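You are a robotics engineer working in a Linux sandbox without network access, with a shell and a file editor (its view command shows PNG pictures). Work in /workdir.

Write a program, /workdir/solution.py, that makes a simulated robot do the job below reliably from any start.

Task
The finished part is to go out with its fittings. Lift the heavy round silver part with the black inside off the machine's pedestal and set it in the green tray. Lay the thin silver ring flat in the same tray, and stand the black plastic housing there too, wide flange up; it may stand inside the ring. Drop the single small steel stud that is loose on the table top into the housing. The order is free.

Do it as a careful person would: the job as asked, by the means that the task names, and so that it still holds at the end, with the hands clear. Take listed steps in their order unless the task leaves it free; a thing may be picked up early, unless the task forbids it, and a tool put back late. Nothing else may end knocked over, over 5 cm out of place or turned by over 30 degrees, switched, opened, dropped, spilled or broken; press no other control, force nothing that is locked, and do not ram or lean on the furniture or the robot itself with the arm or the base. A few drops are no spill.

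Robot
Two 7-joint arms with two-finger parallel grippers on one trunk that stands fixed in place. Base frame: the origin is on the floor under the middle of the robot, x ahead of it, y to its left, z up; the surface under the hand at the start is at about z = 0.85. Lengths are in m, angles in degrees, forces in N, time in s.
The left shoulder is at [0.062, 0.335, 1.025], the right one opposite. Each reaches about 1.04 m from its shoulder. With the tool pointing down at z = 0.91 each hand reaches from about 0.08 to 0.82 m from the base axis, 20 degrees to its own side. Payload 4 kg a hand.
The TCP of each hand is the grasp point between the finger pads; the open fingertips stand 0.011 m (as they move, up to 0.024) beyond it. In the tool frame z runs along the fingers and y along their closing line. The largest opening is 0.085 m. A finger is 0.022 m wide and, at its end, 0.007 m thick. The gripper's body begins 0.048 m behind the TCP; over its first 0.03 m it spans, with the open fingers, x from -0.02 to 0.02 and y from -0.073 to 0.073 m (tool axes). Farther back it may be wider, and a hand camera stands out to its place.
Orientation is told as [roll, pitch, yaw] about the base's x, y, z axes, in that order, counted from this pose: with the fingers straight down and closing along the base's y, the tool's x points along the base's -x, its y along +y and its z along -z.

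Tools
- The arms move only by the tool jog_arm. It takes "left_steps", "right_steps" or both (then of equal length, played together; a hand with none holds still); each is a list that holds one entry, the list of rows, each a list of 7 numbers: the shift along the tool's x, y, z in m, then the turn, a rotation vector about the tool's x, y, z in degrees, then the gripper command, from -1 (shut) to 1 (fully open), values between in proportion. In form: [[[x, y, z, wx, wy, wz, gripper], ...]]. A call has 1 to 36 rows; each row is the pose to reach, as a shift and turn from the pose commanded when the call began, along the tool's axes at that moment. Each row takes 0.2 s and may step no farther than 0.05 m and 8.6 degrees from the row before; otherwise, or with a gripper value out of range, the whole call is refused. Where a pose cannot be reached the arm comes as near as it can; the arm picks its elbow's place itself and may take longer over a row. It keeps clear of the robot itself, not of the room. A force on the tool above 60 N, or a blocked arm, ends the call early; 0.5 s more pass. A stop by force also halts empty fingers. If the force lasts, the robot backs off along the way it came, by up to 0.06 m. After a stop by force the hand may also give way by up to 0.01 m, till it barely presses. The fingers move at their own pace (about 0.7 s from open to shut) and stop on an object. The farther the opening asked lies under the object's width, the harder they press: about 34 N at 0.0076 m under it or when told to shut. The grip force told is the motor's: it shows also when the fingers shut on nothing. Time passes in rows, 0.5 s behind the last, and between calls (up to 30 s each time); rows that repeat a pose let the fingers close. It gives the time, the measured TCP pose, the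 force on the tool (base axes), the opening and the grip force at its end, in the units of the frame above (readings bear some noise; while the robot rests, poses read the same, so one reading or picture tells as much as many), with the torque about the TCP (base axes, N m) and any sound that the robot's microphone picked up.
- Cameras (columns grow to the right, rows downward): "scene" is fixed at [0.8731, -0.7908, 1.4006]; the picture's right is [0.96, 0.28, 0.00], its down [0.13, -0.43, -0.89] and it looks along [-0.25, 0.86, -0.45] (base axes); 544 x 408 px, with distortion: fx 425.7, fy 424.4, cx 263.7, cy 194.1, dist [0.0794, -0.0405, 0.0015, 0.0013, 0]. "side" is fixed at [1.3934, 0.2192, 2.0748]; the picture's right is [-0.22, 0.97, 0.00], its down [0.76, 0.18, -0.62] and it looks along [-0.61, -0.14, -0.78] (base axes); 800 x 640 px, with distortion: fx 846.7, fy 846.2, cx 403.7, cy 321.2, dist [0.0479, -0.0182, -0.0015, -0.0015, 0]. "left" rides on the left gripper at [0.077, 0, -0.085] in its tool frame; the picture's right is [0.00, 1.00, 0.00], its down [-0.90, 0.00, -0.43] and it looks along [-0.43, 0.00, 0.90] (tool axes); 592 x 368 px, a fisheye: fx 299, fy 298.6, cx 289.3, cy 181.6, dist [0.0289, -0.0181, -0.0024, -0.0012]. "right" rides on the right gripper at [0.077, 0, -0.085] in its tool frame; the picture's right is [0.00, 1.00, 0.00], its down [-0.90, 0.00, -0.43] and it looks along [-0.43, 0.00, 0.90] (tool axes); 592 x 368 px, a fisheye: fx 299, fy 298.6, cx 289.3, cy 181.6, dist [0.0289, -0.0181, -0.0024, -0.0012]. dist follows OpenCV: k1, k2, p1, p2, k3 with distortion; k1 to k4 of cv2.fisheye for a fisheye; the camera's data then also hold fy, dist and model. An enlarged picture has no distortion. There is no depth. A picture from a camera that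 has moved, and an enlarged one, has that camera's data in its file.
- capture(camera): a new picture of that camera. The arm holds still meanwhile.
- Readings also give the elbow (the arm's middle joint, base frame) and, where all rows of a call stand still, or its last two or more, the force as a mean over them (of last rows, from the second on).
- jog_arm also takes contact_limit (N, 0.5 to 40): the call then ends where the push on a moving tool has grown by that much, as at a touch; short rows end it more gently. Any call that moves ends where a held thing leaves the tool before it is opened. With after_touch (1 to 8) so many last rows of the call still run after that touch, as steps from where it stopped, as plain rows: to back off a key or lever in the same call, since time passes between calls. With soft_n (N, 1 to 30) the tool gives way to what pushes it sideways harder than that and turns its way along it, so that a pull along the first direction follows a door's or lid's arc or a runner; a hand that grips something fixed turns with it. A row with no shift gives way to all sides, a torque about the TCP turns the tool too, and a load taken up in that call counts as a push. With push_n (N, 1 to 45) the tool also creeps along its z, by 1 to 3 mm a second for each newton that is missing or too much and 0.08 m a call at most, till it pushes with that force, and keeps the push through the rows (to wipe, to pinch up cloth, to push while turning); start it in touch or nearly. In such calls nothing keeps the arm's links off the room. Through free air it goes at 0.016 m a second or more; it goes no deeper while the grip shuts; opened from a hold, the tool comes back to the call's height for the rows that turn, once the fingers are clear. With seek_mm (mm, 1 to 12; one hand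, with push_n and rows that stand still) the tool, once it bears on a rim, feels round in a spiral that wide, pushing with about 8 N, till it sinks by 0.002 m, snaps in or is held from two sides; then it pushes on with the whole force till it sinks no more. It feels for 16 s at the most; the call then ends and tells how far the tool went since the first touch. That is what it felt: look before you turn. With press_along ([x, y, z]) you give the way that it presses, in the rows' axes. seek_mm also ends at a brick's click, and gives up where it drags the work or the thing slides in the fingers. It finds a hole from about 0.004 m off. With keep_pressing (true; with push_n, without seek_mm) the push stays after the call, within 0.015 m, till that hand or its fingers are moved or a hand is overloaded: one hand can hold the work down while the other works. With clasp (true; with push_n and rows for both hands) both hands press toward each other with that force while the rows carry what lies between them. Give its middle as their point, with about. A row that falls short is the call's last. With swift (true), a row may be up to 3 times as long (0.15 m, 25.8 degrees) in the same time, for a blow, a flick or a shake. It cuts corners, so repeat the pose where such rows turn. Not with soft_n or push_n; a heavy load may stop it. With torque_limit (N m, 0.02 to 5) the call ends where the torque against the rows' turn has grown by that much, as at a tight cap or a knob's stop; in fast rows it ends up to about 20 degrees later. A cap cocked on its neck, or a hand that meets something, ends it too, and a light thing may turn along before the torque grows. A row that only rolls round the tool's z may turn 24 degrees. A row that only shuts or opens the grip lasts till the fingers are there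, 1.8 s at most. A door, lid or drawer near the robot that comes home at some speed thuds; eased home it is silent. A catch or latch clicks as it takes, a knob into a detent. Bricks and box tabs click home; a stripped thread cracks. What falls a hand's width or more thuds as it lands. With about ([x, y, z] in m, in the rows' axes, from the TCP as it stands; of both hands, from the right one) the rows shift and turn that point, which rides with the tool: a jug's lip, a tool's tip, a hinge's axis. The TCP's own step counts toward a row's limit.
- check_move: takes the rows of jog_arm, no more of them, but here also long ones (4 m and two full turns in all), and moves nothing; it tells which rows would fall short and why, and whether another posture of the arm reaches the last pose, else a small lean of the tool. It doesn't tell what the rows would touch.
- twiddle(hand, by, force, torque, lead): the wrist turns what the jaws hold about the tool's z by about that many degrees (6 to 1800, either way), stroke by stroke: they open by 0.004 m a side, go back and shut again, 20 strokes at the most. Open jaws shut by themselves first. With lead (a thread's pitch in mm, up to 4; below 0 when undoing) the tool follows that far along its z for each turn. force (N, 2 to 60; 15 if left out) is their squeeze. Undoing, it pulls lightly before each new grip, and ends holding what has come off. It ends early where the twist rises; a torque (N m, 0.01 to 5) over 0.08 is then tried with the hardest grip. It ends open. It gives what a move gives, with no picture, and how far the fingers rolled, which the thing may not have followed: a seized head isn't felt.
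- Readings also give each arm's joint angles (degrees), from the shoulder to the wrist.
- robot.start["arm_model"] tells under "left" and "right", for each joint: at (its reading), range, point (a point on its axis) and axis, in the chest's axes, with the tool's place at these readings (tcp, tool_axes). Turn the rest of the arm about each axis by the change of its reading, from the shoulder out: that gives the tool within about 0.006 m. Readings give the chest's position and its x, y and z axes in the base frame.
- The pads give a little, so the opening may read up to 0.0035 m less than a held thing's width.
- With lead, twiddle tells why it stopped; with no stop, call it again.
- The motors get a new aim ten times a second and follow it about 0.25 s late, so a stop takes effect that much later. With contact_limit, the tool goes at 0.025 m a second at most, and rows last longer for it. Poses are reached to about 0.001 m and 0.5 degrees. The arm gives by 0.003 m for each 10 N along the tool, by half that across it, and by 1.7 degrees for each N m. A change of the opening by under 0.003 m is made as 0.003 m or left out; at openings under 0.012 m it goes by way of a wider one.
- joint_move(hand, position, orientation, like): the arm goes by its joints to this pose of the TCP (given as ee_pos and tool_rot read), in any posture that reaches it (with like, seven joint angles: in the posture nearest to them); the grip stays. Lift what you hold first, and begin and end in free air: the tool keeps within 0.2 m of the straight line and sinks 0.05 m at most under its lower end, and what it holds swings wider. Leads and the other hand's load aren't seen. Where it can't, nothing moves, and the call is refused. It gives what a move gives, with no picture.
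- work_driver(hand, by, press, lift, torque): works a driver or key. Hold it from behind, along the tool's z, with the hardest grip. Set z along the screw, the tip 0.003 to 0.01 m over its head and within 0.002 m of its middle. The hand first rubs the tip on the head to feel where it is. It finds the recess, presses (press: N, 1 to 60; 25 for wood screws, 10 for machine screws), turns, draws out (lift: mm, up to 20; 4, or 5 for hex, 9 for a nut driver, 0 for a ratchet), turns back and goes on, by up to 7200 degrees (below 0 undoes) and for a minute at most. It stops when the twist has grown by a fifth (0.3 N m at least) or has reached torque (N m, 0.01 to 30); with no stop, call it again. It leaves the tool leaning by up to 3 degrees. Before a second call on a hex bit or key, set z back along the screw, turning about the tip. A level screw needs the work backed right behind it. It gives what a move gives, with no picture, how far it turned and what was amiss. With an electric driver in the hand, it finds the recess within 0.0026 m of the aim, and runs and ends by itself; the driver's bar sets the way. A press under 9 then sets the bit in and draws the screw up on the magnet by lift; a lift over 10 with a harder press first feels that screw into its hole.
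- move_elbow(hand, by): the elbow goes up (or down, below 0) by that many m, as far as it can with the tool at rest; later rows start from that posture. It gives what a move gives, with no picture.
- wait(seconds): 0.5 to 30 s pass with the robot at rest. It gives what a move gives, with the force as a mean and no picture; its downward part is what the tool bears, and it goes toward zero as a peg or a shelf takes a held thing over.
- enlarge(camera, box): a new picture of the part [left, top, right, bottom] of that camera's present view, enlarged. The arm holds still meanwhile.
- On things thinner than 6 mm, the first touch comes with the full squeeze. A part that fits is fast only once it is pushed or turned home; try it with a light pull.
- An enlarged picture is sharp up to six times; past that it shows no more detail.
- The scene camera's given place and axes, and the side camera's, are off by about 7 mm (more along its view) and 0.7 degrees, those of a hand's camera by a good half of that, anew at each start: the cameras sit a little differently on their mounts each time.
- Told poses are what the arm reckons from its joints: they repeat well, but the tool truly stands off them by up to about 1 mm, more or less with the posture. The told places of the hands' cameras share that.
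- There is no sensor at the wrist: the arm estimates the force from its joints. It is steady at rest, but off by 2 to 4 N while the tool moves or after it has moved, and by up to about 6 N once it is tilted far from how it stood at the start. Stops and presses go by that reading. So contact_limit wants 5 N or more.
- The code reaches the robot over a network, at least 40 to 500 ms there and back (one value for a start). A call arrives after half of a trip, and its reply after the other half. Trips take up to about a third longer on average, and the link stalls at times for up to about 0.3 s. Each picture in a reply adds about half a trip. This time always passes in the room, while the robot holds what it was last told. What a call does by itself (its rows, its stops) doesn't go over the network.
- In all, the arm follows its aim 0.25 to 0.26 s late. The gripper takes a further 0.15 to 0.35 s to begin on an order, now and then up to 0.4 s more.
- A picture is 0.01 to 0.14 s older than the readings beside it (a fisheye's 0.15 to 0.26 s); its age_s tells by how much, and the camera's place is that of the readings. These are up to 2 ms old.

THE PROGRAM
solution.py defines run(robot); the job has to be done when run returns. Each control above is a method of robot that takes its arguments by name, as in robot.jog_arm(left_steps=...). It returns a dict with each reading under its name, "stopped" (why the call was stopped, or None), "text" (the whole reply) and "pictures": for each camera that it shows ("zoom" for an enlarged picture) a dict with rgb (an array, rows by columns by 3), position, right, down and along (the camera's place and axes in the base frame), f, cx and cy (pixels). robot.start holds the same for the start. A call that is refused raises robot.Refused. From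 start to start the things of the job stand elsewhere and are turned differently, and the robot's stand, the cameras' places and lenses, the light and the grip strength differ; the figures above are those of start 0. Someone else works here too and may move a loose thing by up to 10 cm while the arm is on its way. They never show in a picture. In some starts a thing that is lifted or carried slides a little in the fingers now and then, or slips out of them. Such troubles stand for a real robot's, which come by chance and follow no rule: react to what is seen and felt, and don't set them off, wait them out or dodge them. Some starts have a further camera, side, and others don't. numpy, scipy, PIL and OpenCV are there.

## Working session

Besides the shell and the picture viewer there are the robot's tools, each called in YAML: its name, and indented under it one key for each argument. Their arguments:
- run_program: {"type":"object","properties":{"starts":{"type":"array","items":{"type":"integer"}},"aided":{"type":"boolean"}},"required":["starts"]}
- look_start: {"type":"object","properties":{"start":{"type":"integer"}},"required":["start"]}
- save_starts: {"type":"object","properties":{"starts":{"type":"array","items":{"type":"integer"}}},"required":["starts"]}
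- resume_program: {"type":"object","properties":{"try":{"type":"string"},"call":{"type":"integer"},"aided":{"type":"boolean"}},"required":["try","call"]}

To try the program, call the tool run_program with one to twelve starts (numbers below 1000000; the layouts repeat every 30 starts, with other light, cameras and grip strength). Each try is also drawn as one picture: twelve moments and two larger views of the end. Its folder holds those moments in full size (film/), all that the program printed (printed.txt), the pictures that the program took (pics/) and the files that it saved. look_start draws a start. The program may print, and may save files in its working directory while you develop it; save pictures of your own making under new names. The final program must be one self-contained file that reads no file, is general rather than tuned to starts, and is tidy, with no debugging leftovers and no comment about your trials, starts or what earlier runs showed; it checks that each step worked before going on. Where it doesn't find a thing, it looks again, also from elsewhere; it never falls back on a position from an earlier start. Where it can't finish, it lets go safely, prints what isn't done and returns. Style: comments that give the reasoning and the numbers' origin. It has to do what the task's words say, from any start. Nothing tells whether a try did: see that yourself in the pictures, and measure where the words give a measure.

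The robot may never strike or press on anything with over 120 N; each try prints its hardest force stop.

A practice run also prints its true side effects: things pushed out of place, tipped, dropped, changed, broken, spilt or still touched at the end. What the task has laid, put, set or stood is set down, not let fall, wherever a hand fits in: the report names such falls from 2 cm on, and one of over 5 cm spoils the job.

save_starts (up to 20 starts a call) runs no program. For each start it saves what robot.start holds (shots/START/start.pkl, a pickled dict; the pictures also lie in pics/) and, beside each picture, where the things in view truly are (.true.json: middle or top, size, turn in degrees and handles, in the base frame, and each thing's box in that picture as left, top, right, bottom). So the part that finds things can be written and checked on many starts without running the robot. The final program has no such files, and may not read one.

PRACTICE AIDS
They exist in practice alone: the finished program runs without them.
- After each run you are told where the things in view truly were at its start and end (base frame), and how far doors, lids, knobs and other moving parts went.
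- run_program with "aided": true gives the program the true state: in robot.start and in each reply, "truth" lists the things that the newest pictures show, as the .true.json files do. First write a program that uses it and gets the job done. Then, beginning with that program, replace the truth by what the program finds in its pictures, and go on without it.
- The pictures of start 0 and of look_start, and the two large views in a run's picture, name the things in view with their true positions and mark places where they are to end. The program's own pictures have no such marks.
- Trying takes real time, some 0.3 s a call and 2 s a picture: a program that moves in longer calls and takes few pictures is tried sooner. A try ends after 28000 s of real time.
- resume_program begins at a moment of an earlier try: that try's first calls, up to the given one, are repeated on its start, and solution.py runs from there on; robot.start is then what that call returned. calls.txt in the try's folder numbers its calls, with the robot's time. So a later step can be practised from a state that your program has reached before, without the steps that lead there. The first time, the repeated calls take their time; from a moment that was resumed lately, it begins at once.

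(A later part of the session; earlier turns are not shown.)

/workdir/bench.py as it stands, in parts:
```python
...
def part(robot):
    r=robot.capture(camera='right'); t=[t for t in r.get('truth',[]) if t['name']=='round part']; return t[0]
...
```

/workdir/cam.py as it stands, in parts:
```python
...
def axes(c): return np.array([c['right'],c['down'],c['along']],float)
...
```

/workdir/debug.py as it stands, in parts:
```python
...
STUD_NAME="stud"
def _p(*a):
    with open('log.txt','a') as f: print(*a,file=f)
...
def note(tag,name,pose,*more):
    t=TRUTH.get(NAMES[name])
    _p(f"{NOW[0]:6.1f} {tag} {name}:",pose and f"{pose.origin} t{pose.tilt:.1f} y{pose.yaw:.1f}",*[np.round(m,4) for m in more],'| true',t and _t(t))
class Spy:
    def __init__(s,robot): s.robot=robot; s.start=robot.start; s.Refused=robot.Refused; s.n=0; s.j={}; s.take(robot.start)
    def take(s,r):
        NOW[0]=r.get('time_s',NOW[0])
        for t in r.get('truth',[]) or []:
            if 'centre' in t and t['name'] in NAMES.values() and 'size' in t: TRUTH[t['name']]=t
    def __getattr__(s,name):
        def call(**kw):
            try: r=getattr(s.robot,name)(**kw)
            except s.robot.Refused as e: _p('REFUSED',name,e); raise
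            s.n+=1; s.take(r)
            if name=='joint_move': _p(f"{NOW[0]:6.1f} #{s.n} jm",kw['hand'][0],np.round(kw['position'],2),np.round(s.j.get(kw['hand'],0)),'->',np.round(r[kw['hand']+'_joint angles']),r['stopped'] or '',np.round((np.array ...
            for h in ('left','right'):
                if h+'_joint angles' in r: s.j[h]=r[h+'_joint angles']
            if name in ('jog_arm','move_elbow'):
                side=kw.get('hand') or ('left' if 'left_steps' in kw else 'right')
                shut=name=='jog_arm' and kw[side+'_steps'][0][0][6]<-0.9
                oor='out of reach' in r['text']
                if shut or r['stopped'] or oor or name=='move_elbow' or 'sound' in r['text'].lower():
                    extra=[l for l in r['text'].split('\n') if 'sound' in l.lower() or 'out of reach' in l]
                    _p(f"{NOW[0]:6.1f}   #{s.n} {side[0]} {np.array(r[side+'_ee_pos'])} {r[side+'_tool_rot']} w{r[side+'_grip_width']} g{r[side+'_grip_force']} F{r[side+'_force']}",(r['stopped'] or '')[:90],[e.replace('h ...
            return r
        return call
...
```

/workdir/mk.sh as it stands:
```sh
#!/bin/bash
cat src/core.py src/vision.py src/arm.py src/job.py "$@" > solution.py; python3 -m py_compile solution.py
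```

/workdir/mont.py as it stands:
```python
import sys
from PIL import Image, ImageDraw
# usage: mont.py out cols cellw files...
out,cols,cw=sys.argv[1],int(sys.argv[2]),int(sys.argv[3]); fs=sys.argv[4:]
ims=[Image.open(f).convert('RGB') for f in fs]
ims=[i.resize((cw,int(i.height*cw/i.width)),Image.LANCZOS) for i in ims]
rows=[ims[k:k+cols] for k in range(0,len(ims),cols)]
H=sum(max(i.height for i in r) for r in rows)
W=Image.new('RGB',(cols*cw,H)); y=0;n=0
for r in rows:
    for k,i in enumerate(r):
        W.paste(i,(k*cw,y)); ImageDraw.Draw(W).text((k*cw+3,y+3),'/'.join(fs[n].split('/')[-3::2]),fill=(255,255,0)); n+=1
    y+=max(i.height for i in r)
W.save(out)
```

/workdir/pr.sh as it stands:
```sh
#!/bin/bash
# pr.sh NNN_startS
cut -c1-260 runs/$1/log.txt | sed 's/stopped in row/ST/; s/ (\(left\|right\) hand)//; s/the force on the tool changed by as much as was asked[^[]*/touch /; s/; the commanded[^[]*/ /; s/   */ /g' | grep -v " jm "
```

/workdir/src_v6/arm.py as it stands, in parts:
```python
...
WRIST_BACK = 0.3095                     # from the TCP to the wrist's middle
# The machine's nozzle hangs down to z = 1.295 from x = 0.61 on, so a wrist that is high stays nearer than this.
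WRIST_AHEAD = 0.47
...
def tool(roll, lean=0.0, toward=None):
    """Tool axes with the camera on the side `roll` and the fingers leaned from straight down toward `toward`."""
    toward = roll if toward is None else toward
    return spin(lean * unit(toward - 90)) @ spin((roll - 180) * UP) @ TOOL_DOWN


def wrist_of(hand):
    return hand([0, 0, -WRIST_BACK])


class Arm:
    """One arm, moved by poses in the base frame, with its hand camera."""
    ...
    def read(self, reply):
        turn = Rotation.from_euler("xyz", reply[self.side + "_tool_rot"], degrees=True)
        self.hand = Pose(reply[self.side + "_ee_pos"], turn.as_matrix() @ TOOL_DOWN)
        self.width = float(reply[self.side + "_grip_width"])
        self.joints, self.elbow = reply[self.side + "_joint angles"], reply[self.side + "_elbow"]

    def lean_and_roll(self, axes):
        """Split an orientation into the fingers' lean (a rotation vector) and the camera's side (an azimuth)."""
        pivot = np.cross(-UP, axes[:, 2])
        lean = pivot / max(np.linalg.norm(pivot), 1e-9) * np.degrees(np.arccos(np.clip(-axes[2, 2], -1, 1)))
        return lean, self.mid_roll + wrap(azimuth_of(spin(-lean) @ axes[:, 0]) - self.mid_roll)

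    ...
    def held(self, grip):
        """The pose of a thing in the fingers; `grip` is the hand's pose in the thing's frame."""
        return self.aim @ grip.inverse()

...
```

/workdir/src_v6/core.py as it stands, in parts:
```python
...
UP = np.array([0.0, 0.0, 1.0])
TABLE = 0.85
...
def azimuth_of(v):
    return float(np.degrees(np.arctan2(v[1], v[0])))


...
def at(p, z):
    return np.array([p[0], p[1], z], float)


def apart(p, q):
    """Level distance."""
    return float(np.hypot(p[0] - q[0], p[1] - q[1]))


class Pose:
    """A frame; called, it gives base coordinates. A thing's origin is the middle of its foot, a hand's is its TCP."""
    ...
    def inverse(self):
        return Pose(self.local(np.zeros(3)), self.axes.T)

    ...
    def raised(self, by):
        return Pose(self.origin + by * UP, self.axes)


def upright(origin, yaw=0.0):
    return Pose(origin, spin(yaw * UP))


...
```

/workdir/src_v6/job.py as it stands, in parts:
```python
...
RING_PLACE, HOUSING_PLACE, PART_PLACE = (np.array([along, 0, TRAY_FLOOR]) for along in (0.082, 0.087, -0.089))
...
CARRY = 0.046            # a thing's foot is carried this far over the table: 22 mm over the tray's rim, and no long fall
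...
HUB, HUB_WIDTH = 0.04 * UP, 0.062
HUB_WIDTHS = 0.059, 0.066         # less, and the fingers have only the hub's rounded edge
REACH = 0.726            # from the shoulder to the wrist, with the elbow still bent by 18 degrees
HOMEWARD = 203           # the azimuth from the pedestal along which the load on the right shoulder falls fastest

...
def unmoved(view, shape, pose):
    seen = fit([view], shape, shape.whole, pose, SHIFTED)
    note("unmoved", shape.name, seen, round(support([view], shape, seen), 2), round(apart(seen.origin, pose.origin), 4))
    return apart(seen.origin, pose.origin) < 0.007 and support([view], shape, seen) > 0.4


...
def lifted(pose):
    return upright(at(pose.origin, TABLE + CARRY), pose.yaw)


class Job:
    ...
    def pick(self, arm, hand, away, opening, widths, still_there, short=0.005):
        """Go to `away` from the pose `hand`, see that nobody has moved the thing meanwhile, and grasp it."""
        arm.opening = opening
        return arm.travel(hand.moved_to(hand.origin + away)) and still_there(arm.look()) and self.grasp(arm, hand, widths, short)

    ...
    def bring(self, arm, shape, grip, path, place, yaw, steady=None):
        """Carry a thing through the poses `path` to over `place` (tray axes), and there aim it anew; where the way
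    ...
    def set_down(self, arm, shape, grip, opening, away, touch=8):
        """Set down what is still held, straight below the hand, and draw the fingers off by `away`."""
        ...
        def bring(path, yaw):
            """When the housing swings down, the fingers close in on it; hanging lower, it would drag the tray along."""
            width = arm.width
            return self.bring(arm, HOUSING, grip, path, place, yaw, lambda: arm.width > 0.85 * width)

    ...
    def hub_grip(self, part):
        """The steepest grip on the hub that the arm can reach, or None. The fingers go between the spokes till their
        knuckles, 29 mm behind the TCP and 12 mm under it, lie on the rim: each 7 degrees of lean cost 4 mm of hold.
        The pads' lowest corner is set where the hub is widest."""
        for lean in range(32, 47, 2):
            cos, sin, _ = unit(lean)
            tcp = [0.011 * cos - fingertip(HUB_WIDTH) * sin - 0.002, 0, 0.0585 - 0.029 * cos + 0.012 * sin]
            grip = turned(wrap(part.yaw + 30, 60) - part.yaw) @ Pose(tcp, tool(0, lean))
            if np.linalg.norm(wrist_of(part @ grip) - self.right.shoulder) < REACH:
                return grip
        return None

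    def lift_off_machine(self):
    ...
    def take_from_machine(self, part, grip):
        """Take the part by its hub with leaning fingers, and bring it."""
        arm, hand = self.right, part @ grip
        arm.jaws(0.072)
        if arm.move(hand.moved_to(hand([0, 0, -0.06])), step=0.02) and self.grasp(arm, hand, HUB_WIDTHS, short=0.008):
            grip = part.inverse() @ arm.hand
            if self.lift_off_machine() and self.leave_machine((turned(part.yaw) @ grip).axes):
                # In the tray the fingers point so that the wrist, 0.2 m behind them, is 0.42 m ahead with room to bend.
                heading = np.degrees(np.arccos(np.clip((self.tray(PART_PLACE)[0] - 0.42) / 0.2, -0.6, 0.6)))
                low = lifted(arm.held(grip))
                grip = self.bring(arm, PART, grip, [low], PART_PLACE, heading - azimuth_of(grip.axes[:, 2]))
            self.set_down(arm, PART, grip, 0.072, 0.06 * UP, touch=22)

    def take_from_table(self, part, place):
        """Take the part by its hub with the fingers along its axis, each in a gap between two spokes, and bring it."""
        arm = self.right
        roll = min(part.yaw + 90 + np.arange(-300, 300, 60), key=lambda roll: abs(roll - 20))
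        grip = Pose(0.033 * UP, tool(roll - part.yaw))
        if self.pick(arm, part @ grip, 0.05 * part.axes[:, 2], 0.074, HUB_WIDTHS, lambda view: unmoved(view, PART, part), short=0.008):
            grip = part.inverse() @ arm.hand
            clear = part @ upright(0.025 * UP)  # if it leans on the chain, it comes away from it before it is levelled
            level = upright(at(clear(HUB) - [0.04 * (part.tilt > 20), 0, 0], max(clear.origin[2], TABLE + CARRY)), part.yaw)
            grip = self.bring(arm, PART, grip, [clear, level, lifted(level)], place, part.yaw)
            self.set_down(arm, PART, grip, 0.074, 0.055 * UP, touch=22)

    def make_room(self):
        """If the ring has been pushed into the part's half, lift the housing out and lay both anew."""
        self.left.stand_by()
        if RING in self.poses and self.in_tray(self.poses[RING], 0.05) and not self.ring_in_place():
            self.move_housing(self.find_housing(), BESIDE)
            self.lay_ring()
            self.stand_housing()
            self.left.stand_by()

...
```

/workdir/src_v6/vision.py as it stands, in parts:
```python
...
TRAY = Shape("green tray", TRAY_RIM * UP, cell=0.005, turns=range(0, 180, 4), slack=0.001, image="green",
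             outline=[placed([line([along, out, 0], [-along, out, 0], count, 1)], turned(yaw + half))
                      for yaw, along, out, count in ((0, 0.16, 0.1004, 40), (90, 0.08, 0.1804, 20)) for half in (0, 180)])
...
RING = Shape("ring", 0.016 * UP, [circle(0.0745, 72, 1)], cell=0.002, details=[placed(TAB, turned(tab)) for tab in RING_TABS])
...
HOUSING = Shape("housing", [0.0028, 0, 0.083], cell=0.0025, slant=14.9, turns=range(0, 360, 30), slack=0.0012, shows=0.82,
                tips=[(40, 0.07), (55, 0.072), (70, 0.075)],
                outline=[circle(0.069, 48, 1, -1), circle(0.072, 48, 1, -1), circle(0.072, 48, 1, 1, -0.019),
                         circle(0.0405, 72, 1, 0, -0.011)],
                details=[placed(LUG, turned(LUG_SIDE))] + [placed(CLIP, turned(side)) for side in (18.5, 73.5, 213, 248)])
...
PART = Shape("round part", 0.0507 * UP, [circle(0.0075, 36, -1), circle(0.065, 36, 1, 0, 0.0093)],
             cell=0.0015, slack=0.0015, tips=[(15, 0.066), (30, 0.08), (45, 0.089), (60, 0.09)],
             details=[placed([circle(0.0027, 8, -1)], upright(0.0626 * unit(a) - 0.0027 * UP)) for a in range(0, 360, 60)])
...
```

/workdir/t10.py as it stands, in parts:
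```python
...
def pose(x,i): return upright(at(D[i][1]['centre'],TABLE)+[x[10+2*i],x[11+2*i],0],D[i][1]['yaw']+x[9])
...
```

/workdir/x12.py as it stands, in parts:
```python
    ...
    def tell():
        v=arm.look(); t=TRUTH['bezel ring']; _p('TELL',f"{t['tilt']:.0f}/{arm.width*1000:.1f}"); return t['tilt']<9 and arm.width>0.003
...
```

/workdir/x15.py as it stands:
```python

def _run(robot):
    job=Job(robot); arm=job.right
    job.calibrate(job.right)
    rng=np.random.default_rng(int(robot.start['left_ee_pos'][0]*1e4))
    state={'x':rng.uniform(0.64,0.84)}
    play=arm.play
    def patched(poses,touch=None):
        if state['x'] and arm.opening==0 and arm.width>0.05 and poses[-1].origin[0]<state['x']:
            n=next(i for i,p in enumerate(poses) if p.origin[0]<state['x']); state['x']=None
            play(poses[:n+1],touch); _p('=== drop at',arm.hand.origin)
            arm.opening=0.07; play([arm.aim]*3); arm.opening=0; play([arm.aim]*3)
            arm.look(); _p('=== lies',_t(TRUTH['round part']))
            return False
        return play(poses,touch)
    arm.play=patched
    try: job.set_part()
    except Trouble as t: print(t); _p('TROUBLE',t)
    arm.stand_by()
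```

```bash
cd /workdir && ls runs/036_start18/pics | grep zoom.png | head -4; ls runs/019_start4/pics | grep zoom.png | head -4; python3 mont.py m.png 2 520 $(ls runs/036_start18/pics/*zoom.png | head -2) $(ls runs/019_start4/pics/*zoom.png | head -2)
```

```text
056_zoom.png
061_zoom.png
077_zoom.png
082_zoom.png
047_zoom.png
052_zoom.png
076_zoom.png
080_zoom.png
```

View /workdir/m.png

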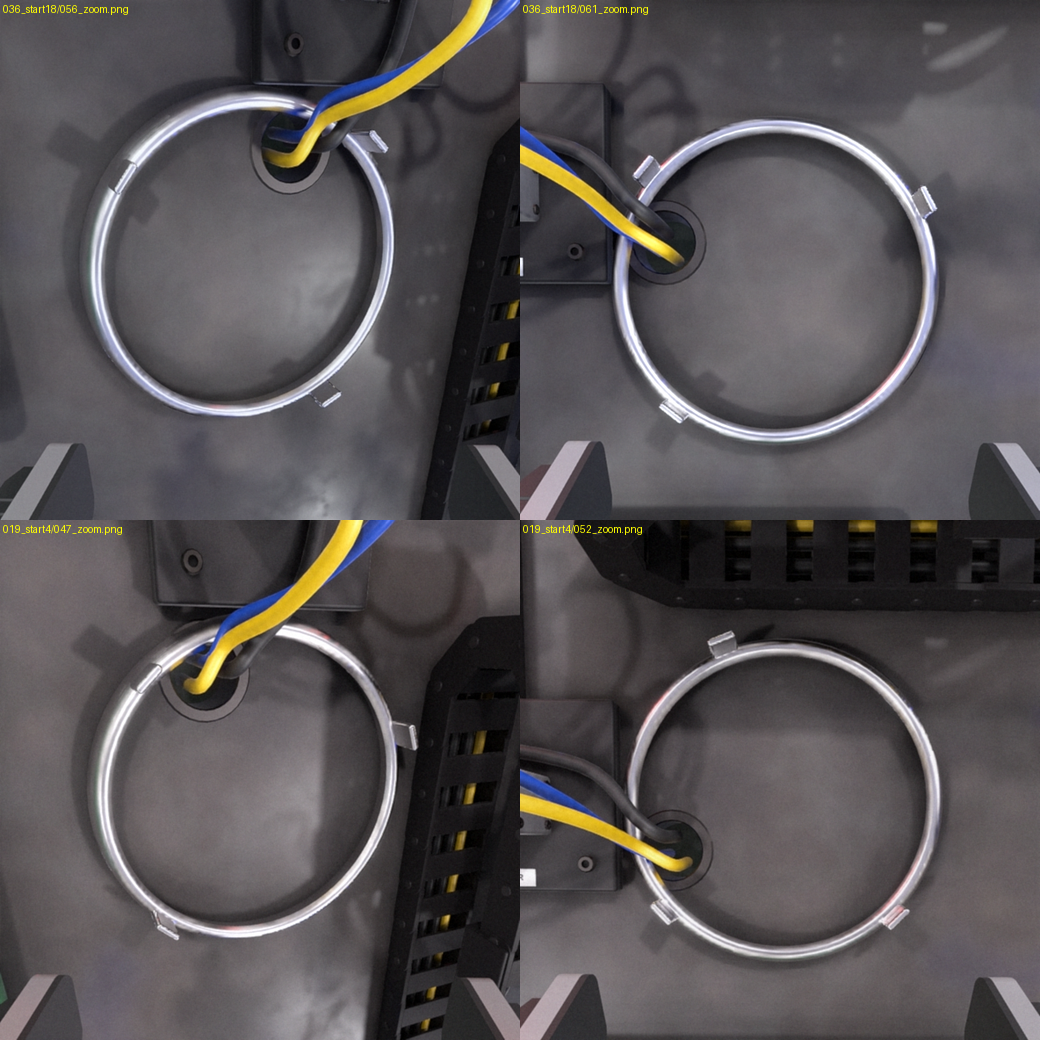

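```bash
cd /workdir && python3 - <<'E'
import re
j=open('src/job.py').read()
j=re.sub(r'(?m)^\s*note\(.*\n','',j) if False else ''.join(l for l in j.splitlines(True) if not l.lstrip().startswith('note('))
j=j.replace('''            if np.linalg.norm(wrist_of(part @ grip) - self.right.shoulder) < REACH:
                return grip
        return None
''','''            if self.right.reaches(part @ grip):
                return grip
        return None

    def leaning_yaw(self, grip, place):
        """The part's turn at `place` by which the wrist, 0.2 m behind leaning fingers, is 0.42 m ahead, with room to bend."""
        return np.degrees(np.arccos(np.clip((self.tray(place)[0] - 0.42) / 0.2, -0.6, 0.6))) - azimuth_of(grip.axes[:, 2])
''')
old=j[j.index("                # In the tray the fingers point so"):j.index("            self.set_down(arm, PART, grip, 0.072")]
j=j.replace(old,'''                grip = self.bring(arm, PART, grip, [lifted(arm.held(grip))], PART_PLACE, self.leaning_yaw(grip, PART_PLACE))
''')
old=j[j.index("    def take_from_table("):j.index("    def make_room(")]
j=j.replace(old,'''    def take_from_table(self, part, place):
        """Take the part by its hub, each finger in a gap between two spokes, and bring it. The fingers go along its
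        axis unless it lies too far out for that."""
        arm = self.right
        roll = min(part.yaw + 90 + np.arange(-300, 300, 60), key=lambda roll: abs(roll - 20))
        grip, yaw = Pose(0.033 * UP, tool(roll - part.yaw)), part.yaw
        if not arm.reaches(part @ grip.raised(0.07)) and self.hub_grip(part):
            grip = self.hub_grip(part)
            yaw = self.leaning_yaw(grip, place)
        hand = part @ grip
        if self.pick(arm, hand, -0.055 * hand.axes[:, 2], 0.074, HUB_WIDTHS, lambda view: unmoved(view, PART, part), short=0.008):
            grip = part.inverse() @ arm.hand
            clear = part @ upright(0.025 * UP)  # if it leans on the chain, it comes away from it before it is levelled
            level = upright(at(clear(HUB) - [0.04 * (part.tilt > 20), 0, 0], max(clear.origin[2], TABLE + CARRY)), part.yaw)
            grip = self.bring(arm, PART, grip, [clear, level, lifted(level)], place, yaw)
            self.set_down(arm, PART, grip, 0.074, 0.06 * UP, touch=22)

''')
j=j.replace("REACH = 0.726            # from the shoulder to the wrist, with the elbow still bent by 18 degrees\n","")
open('src/job.py','w').write(j)
a=open('src/arm.py').read()
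a=a.replace("# The machine's nozzle hangs","REACH = 0.726                           # from the shoulder to the wrist, with the elbow still bent by 18 degrees\n# The machine's nozzle hangs")
a=a.replace('''    def lean_and_roll(self, axes):''','''    def reaches(self, hand):
        return np.linalg.norm(wrist_of(hand) - self.shoulder) < REACH

    def lean_and_roll(self, axes):''')
open('src/arm.py','w').write(a)
d=open('debug.py').read()
d=d.replace("class Spy:",'''LASTS=[0.0]
_support=support
def support(*a):
    LASTS[0]=_support(*a); return LASTS[0]
_best_fit=best_fit; LASTF=[None,0]
def best_fit(*a):
    LASTF[:]=_best_fit(*a); return tuple(LASTF)
_search=search; LASTR=[None]
def search(*a):
    r=_search(*a); LASTR[0]=r[0]; return r
_fit=fit; LASTP=[None]
def fit(*a,**k):
    LASTP[0]=_fit(*a,**k); return LASTP[0]
def _wrap(owner,name,tell):
    f=globals()[name] if owner is None else getattr(owner,name)
    def g(*a,**k):
        LASTR[0]=None; r=f(*a,**k); tell(r,*a,**k); return r
    if owner is None: globals()[name]=g
    else: setattr(owner,name,g)
_wrap(None,'best_sighting',lambda r,view,shape,*a: note('sighting',shape.name,*LASTF))
_wrap(None,'unmoved',lambda r,view,shape,pose: note('unmoved',shape.name,LASTP[0],round(_support([view],shape,LASTP[0]),2),apart(LASTP[0].origin,pose.origin)))
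_wrap(Job,'calibrate',lambda r,s,arm: note('calibrated',TRAY.name,s.tray,arm.mount,LASTS[0]))
_wrap(Job,'watch_tray',lambda r,s,arm: LASTR[0] and note('watch',TRAY.name,s.tray))
_wrap(Job,'measure',lambda r,s,views,shape,guess: note('measured',shape.name,*LASTF))
_wrap(Job,'in_hand',lambda r,s,arm,shape,grip: note('in hand',shape.name,arm.hand@r.inverse(),LASTS[0],(arm.hand@r.inverse())(shape.middle)-(arm.hand@grip.inverse())(shape.middle)))
_wrap(Job,'ring_clears_tray',lambda r,s,arm,grip: LASTR[0] and note('droop',RING.name,LASTR[0],arm.held(grip).origin[2]-LASTR[0].origin[2],arm.width))
_wrap(Job,'ring_in_place',lambda r,s: note('arc',RING.name,LASTP[0],LASTS[0],r))
_wrap(Job,'measure_stud',lambda r,s,guess: note('stud',STUD_NAME,None if r is None else upright(r),guess))
_wrap(Job,'stud_inside',lambda r,s: note('inside',STUD_NAME,None,float(r)))
class Spy:''')
open('debug.py','w').write(d)
E
grep -n "note\|STUD_NAME" src/*.py; sed -i "s/state={'x':rng.uniform(0.64,0.84)}/state={'x':0.72}; job.calibrate(job.left); job.lay_ring()/" x15.py; ./mk.sh debug.py x15.py; sed -n '/def find_stud/,/def measure_stud/p' src/job.py
```

```text
    def find_stud(self, places):
        """The stud's head: a light spot that two close views agree on, and that stands off the surface."""
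        arm = self.right
        for spot in places:
            for roll in arm.rolls:
                grid = plan_grid(at(spot, TABLE + 0.012), 0.25, 0.001)
                score = stud_spots(arm.look_at(at(spot, TABLE), roll, FAR), grid) * self.open_table(grid)
                for peak in peaks(score, 2):
                    head = self.measure_stud(grid[peak]) if score[peak] > 0.15 else None
                    if head is not None:
                        return head
        raise Trouble("the stud was not found")

    def measure_stud(self, guess):
```

run_program:
  starts: [40,58]
  aided: true

```text
start 40: the program ran to its end; ended at 490 s after 333 calls; force stops 0; side effects: none; picture: runs/050_start40/film.png
truly, at the start (base frame, m): round part middle [0.98, -0.085, 0.992], turned -90.0 degrees; outfeed tray top [0.359, 0.05, 0.854], turned -90.0 degrees; bezel ring middle [0.627, -0.115, 0.865], turned -6.0 degrees; plastic housing middle [0.387, 0.376, 0.9], turned 178.0 degrees; spare stud middle [0.543, -0.351, 0.86], turned -24.0 degrees; outfeed tray middle [0.359, 0.05, 0.862], turned -90.0 degrees
truly, at the end (base frame, m): round part middle [0.355, -0.038, 0.884], turned -52.0 degrees; outfeed tray top [0.359, 0.05, 0.854], turned -90.0 degrees; bezel ring middle [0.356, 0.133, 0.869], turned 20.0 degrees; plastic housing middle [0.387, 0.376, 0.9], turned 178.0 degrees; spare stud middle [0.543, -0.351, 0.86], turned -24.0 degrees; outfeed tray middle [0.359, 0.05, 0.862], turned -90.0 degrees
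truly, parts that move: third chain link turns from -4 (shut) to 46 (open) degrees: 44.4 at the start, 44.4 to 45.4 on the way, 45.4 at the end; fourth chain link turns from -4 (shut) to 46 (open) degrees: 45.6 at the start, 45.6 to 45.6 on the way, 45.6 at the end; second chain link turns from -4 (shut) to 46 (open) degrees: -1.7 at the start, -4 to -1.7 on the way, -4 at the end; first chain link turns from -4 (shut) to 46 (open) degrees: 1.5 at the start, 1.5 to 2.7 on the way, 2.7 at the end; ninth chain link turns from -4 (shut) to 46 (open) degrees: 0 at the start, 0 to 0 on the way, 0 at the end; eighth chain link turns from -4 (shut) to 46 (open) degrees: 0 at the start, 0 to 0 on the way, 0 at the end; tenth chain link turns from -4 (shut) to 46 (open) degrees: 0 at the start, 0 to 0 on the way, 0 at the end; seventh chain link turns from -4 (shut) to 46 (open) degrees: -0 at the start, -0 to -0 on the way, -0 at the end

start 58: the program ran to its end; ended at 432 s after 259 calls; force stops 0; side effects: none; picture: runs/050_start58/film.png
truly, at the start (base frame, m): round part middle [0.98, -0.185, 0.992], turned -90.0 degrees; outfeed tray top [0.42, 0.001, 0.854], turned -90.0 degrees; bezel ring middle [0.561, -0.328, 0.865], turned -88.0 degrees; plastic housing middle [0.508, 0.303, 0.9], turned -9.0 degrees; spare stud middle [0.316, -0.294, 0.86], turned -6.0 degrees; outfeed tray middle [0.42, 0.001, 0.862], turned -90.0 degrees
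truly, at the end (base frame, m): round part middle [0.418, -0.087, 0.884], turned -62.0 degrees; outfeed tray top [0.42, 0.001, 0.854], turned -90.0 degrees; bezel ring middle [0.418, 0.084, 0.869], turned 20.0 degrees; plastic housing middle [0.508, 0.303, 0.9], turned -9.0 degrees; spare stud middle [0.316, -0.294, 0.86], turned -6.0 degrees
truly, parts that move: third chain link turns from -4 (shut) to 46 (open) degrees: 44.4 at the start, 44.4 to 45.4 on the way, 45.4 at the end; fourth chain link turns from -4 (shut) to 46 (open) degrees: 45.6 at the start, 45.6 to 45.6 on the way, 45.6 at the end; second chain link turns from -4 (shut) to 46 (open) degrees: -1.7 at the start, -4 to -1.7 on the way, -4 at the end; fifth chain link turns from -4 (shut) to 46 (open) degrees: 45.6 at the start, 45.6 to 45.6 on the way, 45.6 at the end; first chain link turns from -4 (shut) to 46 (open) degrees: 1.5 at the start, 1.5 to 2.7 on the way, 2.7 at the end; sixth chain link turns from -4 (shut) to 46 (open) degrees: 44.5 at the start, 44.5 to 44.7 on the way, 44.7 at the end; seventh chain link turns from -4 (shut) to 46 (open) degrees: -0 at the start, -0 to -0 on the way, -0 at the end; eighth chain link turns from -4 (shut) to 46 (open) degrees: 0 at the start, 0 to 0 on the way, 0 at the end
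```

```bash
cd /workdir; for s in 40 58; do ./pr.sh 050_start$s | sed -n '/=== drop/,$p' | cut -c1-150 | awk 'NR<16'; done
```

```text
=== drop at [ 0.7154 -0.1132 1.0607]
 362.3 #260 r [ 0.7154 -0.1132 1.0606] [1.5, 36.3, -169.7] w0.0 g27.8 F[0.8, 0.1, 1.8] [60, 61, 102, 77, -82, 76, 34]
=== lies [0.738,-0.113,0.923] t44 y-67.0
 364.6 #263 r [ 0.7154 -0.1133 1.0606] [1.5, 36.3, -169.7] w0.0 g26.9 F[0.7, -0.2, 2.0] [60, 61, 102, 77, -82, 76, 34]
 366.4 #264 r [ 0.7156 -0.1142 1.1211] [1.5, 36.3, -169.8] w0.0 g27.5 F[0.9, 0.5, 0.8] [58, 56, 104, 68, -78, 81, 28]
 379.0 sighting round part: [ 0.8055 -0.1476 1.0059] t22.2 y128.7 0.4894 | true [0.738,-0.113,0.923] t44 y-67.0
 386.3 sighting round part: [ 0.7442 -0.1294 1.0003] t37.0 y93.2 0.4955 | true [0.738,-0.113,0.923] t44 y-67.0
 392.9 sighting round part: [ 0.8386 -0.1859 0.9952] t26.9 y151.8 0.557 | true [0.738,-0.113,0.923] t44 y-67.0
 399.9 measured round part: [ 0.8423 -0.187 0.9856] t26.2 y87.7 0.3833 | true [0.738,-0.113,0.923] t44 y-67.0
 409.3 sighting round part: [ 0.752 -0.1308 0.9085] t39.5 y-93.5 0.7115 | true [0.738,-0.113,0.923] t44 y-67.0
 425.9 measured round part: [ 0.7591 -0.1128 0.9045] t44.1 y-129.9 0.925 | true [0.738,-0.113,0.923] t44 y-67.0
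 432.4 unmoved round part: [ 0.759 -0.1126 0.9045] t44.1 y-129.9 0.92 0.0003 | true [0.738,-0.113,0.923] t44 y-67.0
 437.7 #301 r [ 0.7366 -0.1162 0.9286] [3.1, 43.8, -167.9] w0.0622 g40.6 F[0.8, -2.1, 1.9] [29, 38, 11, 92, 25, 8, -35]
 439.5 #302 r [ 0.7203 -0.1186 0.9468] [3.0, 43.5, -167.9] w0.0622 g40.4 F[1.8, -0.8, -11.6] [29, 35, 11, 95, 25, 9, -35]
 443.8 #303 r [ 0.6743 -0.1188 0.9545] [0.5, -0.4, -159.8] w0.0622 g39.8 F[-0.1, -0.5, -12.6] [15, 54, -15, 39, 12, 88, -4]
=== drop at [ 0.7121 -0.215 1.0576]
 293.1 #186 r [ 0.7121 -0.2154 1.0577] [-0.2, 31.6, -170.0] w0.0 g29.9 F[0.9, -0.4, -0.9] [49, 58, 102, 78, -83, 84, 45]
=== lies [0.719,-0.209,0.880] t0 y-62.0
 296.3 #189 r [ 0.7121 -0.2154 1.0577] [-0.2, 31.6, -170.0] w0.0 g30.0 F[0.7, -0.6, -1.2] [49, 58, 102, 78, -83, 84, 45]
 298.3 #190 r [ 0.7115 -0.2152 1.1177] [-0.2, 31.6, -170.0] w0.0 g29.9 F[0.4, -1.3, -1.9] [47, 54, 103, 69, -80, 88, 39]
 311.8 sighting round part: [ 0.7942 -0.2324 1.0513] t67.5 y141.5 0.5 | true [0.719,-0.209,0.880] t0 y-62.0
 320.0 sighting round part: [ 0.7361 -0.0151 1.0044] t26.6 y73.2 0.4881 | true [0.719,-0.209,0.880] t0 y-62.0
 328.2 sighting round part: [ 0.9077 -0.2325 1.0053] t34.2 y51.9 0.5596 | true [0.719,-0.209,0.880] t0 y-62.0
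 336.4 measured round part: [ 0.8921 -0.23 1.0128] t40.1 y-143.2 0.4149 | true [0.719,-0.209,0.880] t0 y-62.0
 348.0 sighting round part: [ 0.7181 -0.2115 0.8548] t0.4 y39.7 0.8 | true [0.719,-0.209,0.880] t0 y-62.0
 361.4 measured round part: [ 0.7172 -0.2107 0.8528] t1.3 y99.7 0.7917 | true [0.719,-0.209,0.880] t0 y-62.0
 371.1 unmoved round part: [ 0.7187 -0.2112 0.85 ] t0.0 y99.7 0.83 0.0009 | true [0.719,-0.209,0.880] t0 y-62.0
 377.3 #229 r [ 0.7191 -0.2117 0.8827] [-0.2, 0.2, -170.2] w0.0619 g40.7 F[0.9, -1.4, 0.5] [7, 59, -10, 41, 9, 80, -4]
 378.6 #230 r [ 0.7167 -0.2115 0.895 ] [-0.2, -0.9, -170.2] w0.0619 g40.4 F[-0.6, 0.3, -14.2] [7, 59, -10, 38, 9, 84, -4]
 379.8 #231 r [ 0.7155 -0.2124 0.907 ] [-0.2, -1.7, -170.2] w0.0619 g40.6 F[-0.9, 0.3, -15.0] [7, 60, -10, 35, 9, 88, -3]
```

```bash
cd /workdir && cat > x16.py <<'E'

_whole=_run
def _run(robot):
    rng=np.random.default_rng(int(robot.start['left_ee_pos'][0]*1e4))
    state={'stud':int(rng.integers(4,34)),'part':rng.uniform(0.0,0.16),'job':None,'n':0}
    play=Arm.play
    init=Job.__init__
    def newinit(s,r): init(s,r); state['job']=s
    Job.__init__=newinit
    def drop(arm,poses,n,touch,name,opening):
        play(arm,poses[:n+1],touch); _p('=== drop',name,'at',arm.hand.origin)
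        arm.opening=opening; play(arm,[arm.aim]*3); arm.opening=0; play(arm,[arm.aim]*3)
        return False
    def patched(arm,poses,touch=None):
        job=state['job']
        if arm.side=='right' and arm.opening==0 and HOUSING in job.poses and len({tuple(p.origin) for p in poses})>1:
            if state['stud'] and 0.003<arm.width<0.025 and PART not in job.poses:
                if state['stud']<=len(poses):
                    n=state['stud']-1; state['stud']=None; return drop(arm,poses,n,touch,'stud',0.03)
                state['stud']-=len(poses)
            if state['part'] and arm.width>0.05:
                near=[i for i,p in enumerate(poses) if apart(p.origin,job.tray(PART_PLACE))<state['part']+0.02 and p.origin[2]<0.97]
                if near: state['part']=None; return drop(arm,poses,near[0],touch,'part',0.07)
        return play(arm,poses,touch)
    Arm.play=patched
    _whole(robot)
E
./mk.sh debug.py x16.py
```

```text
(no output)
```

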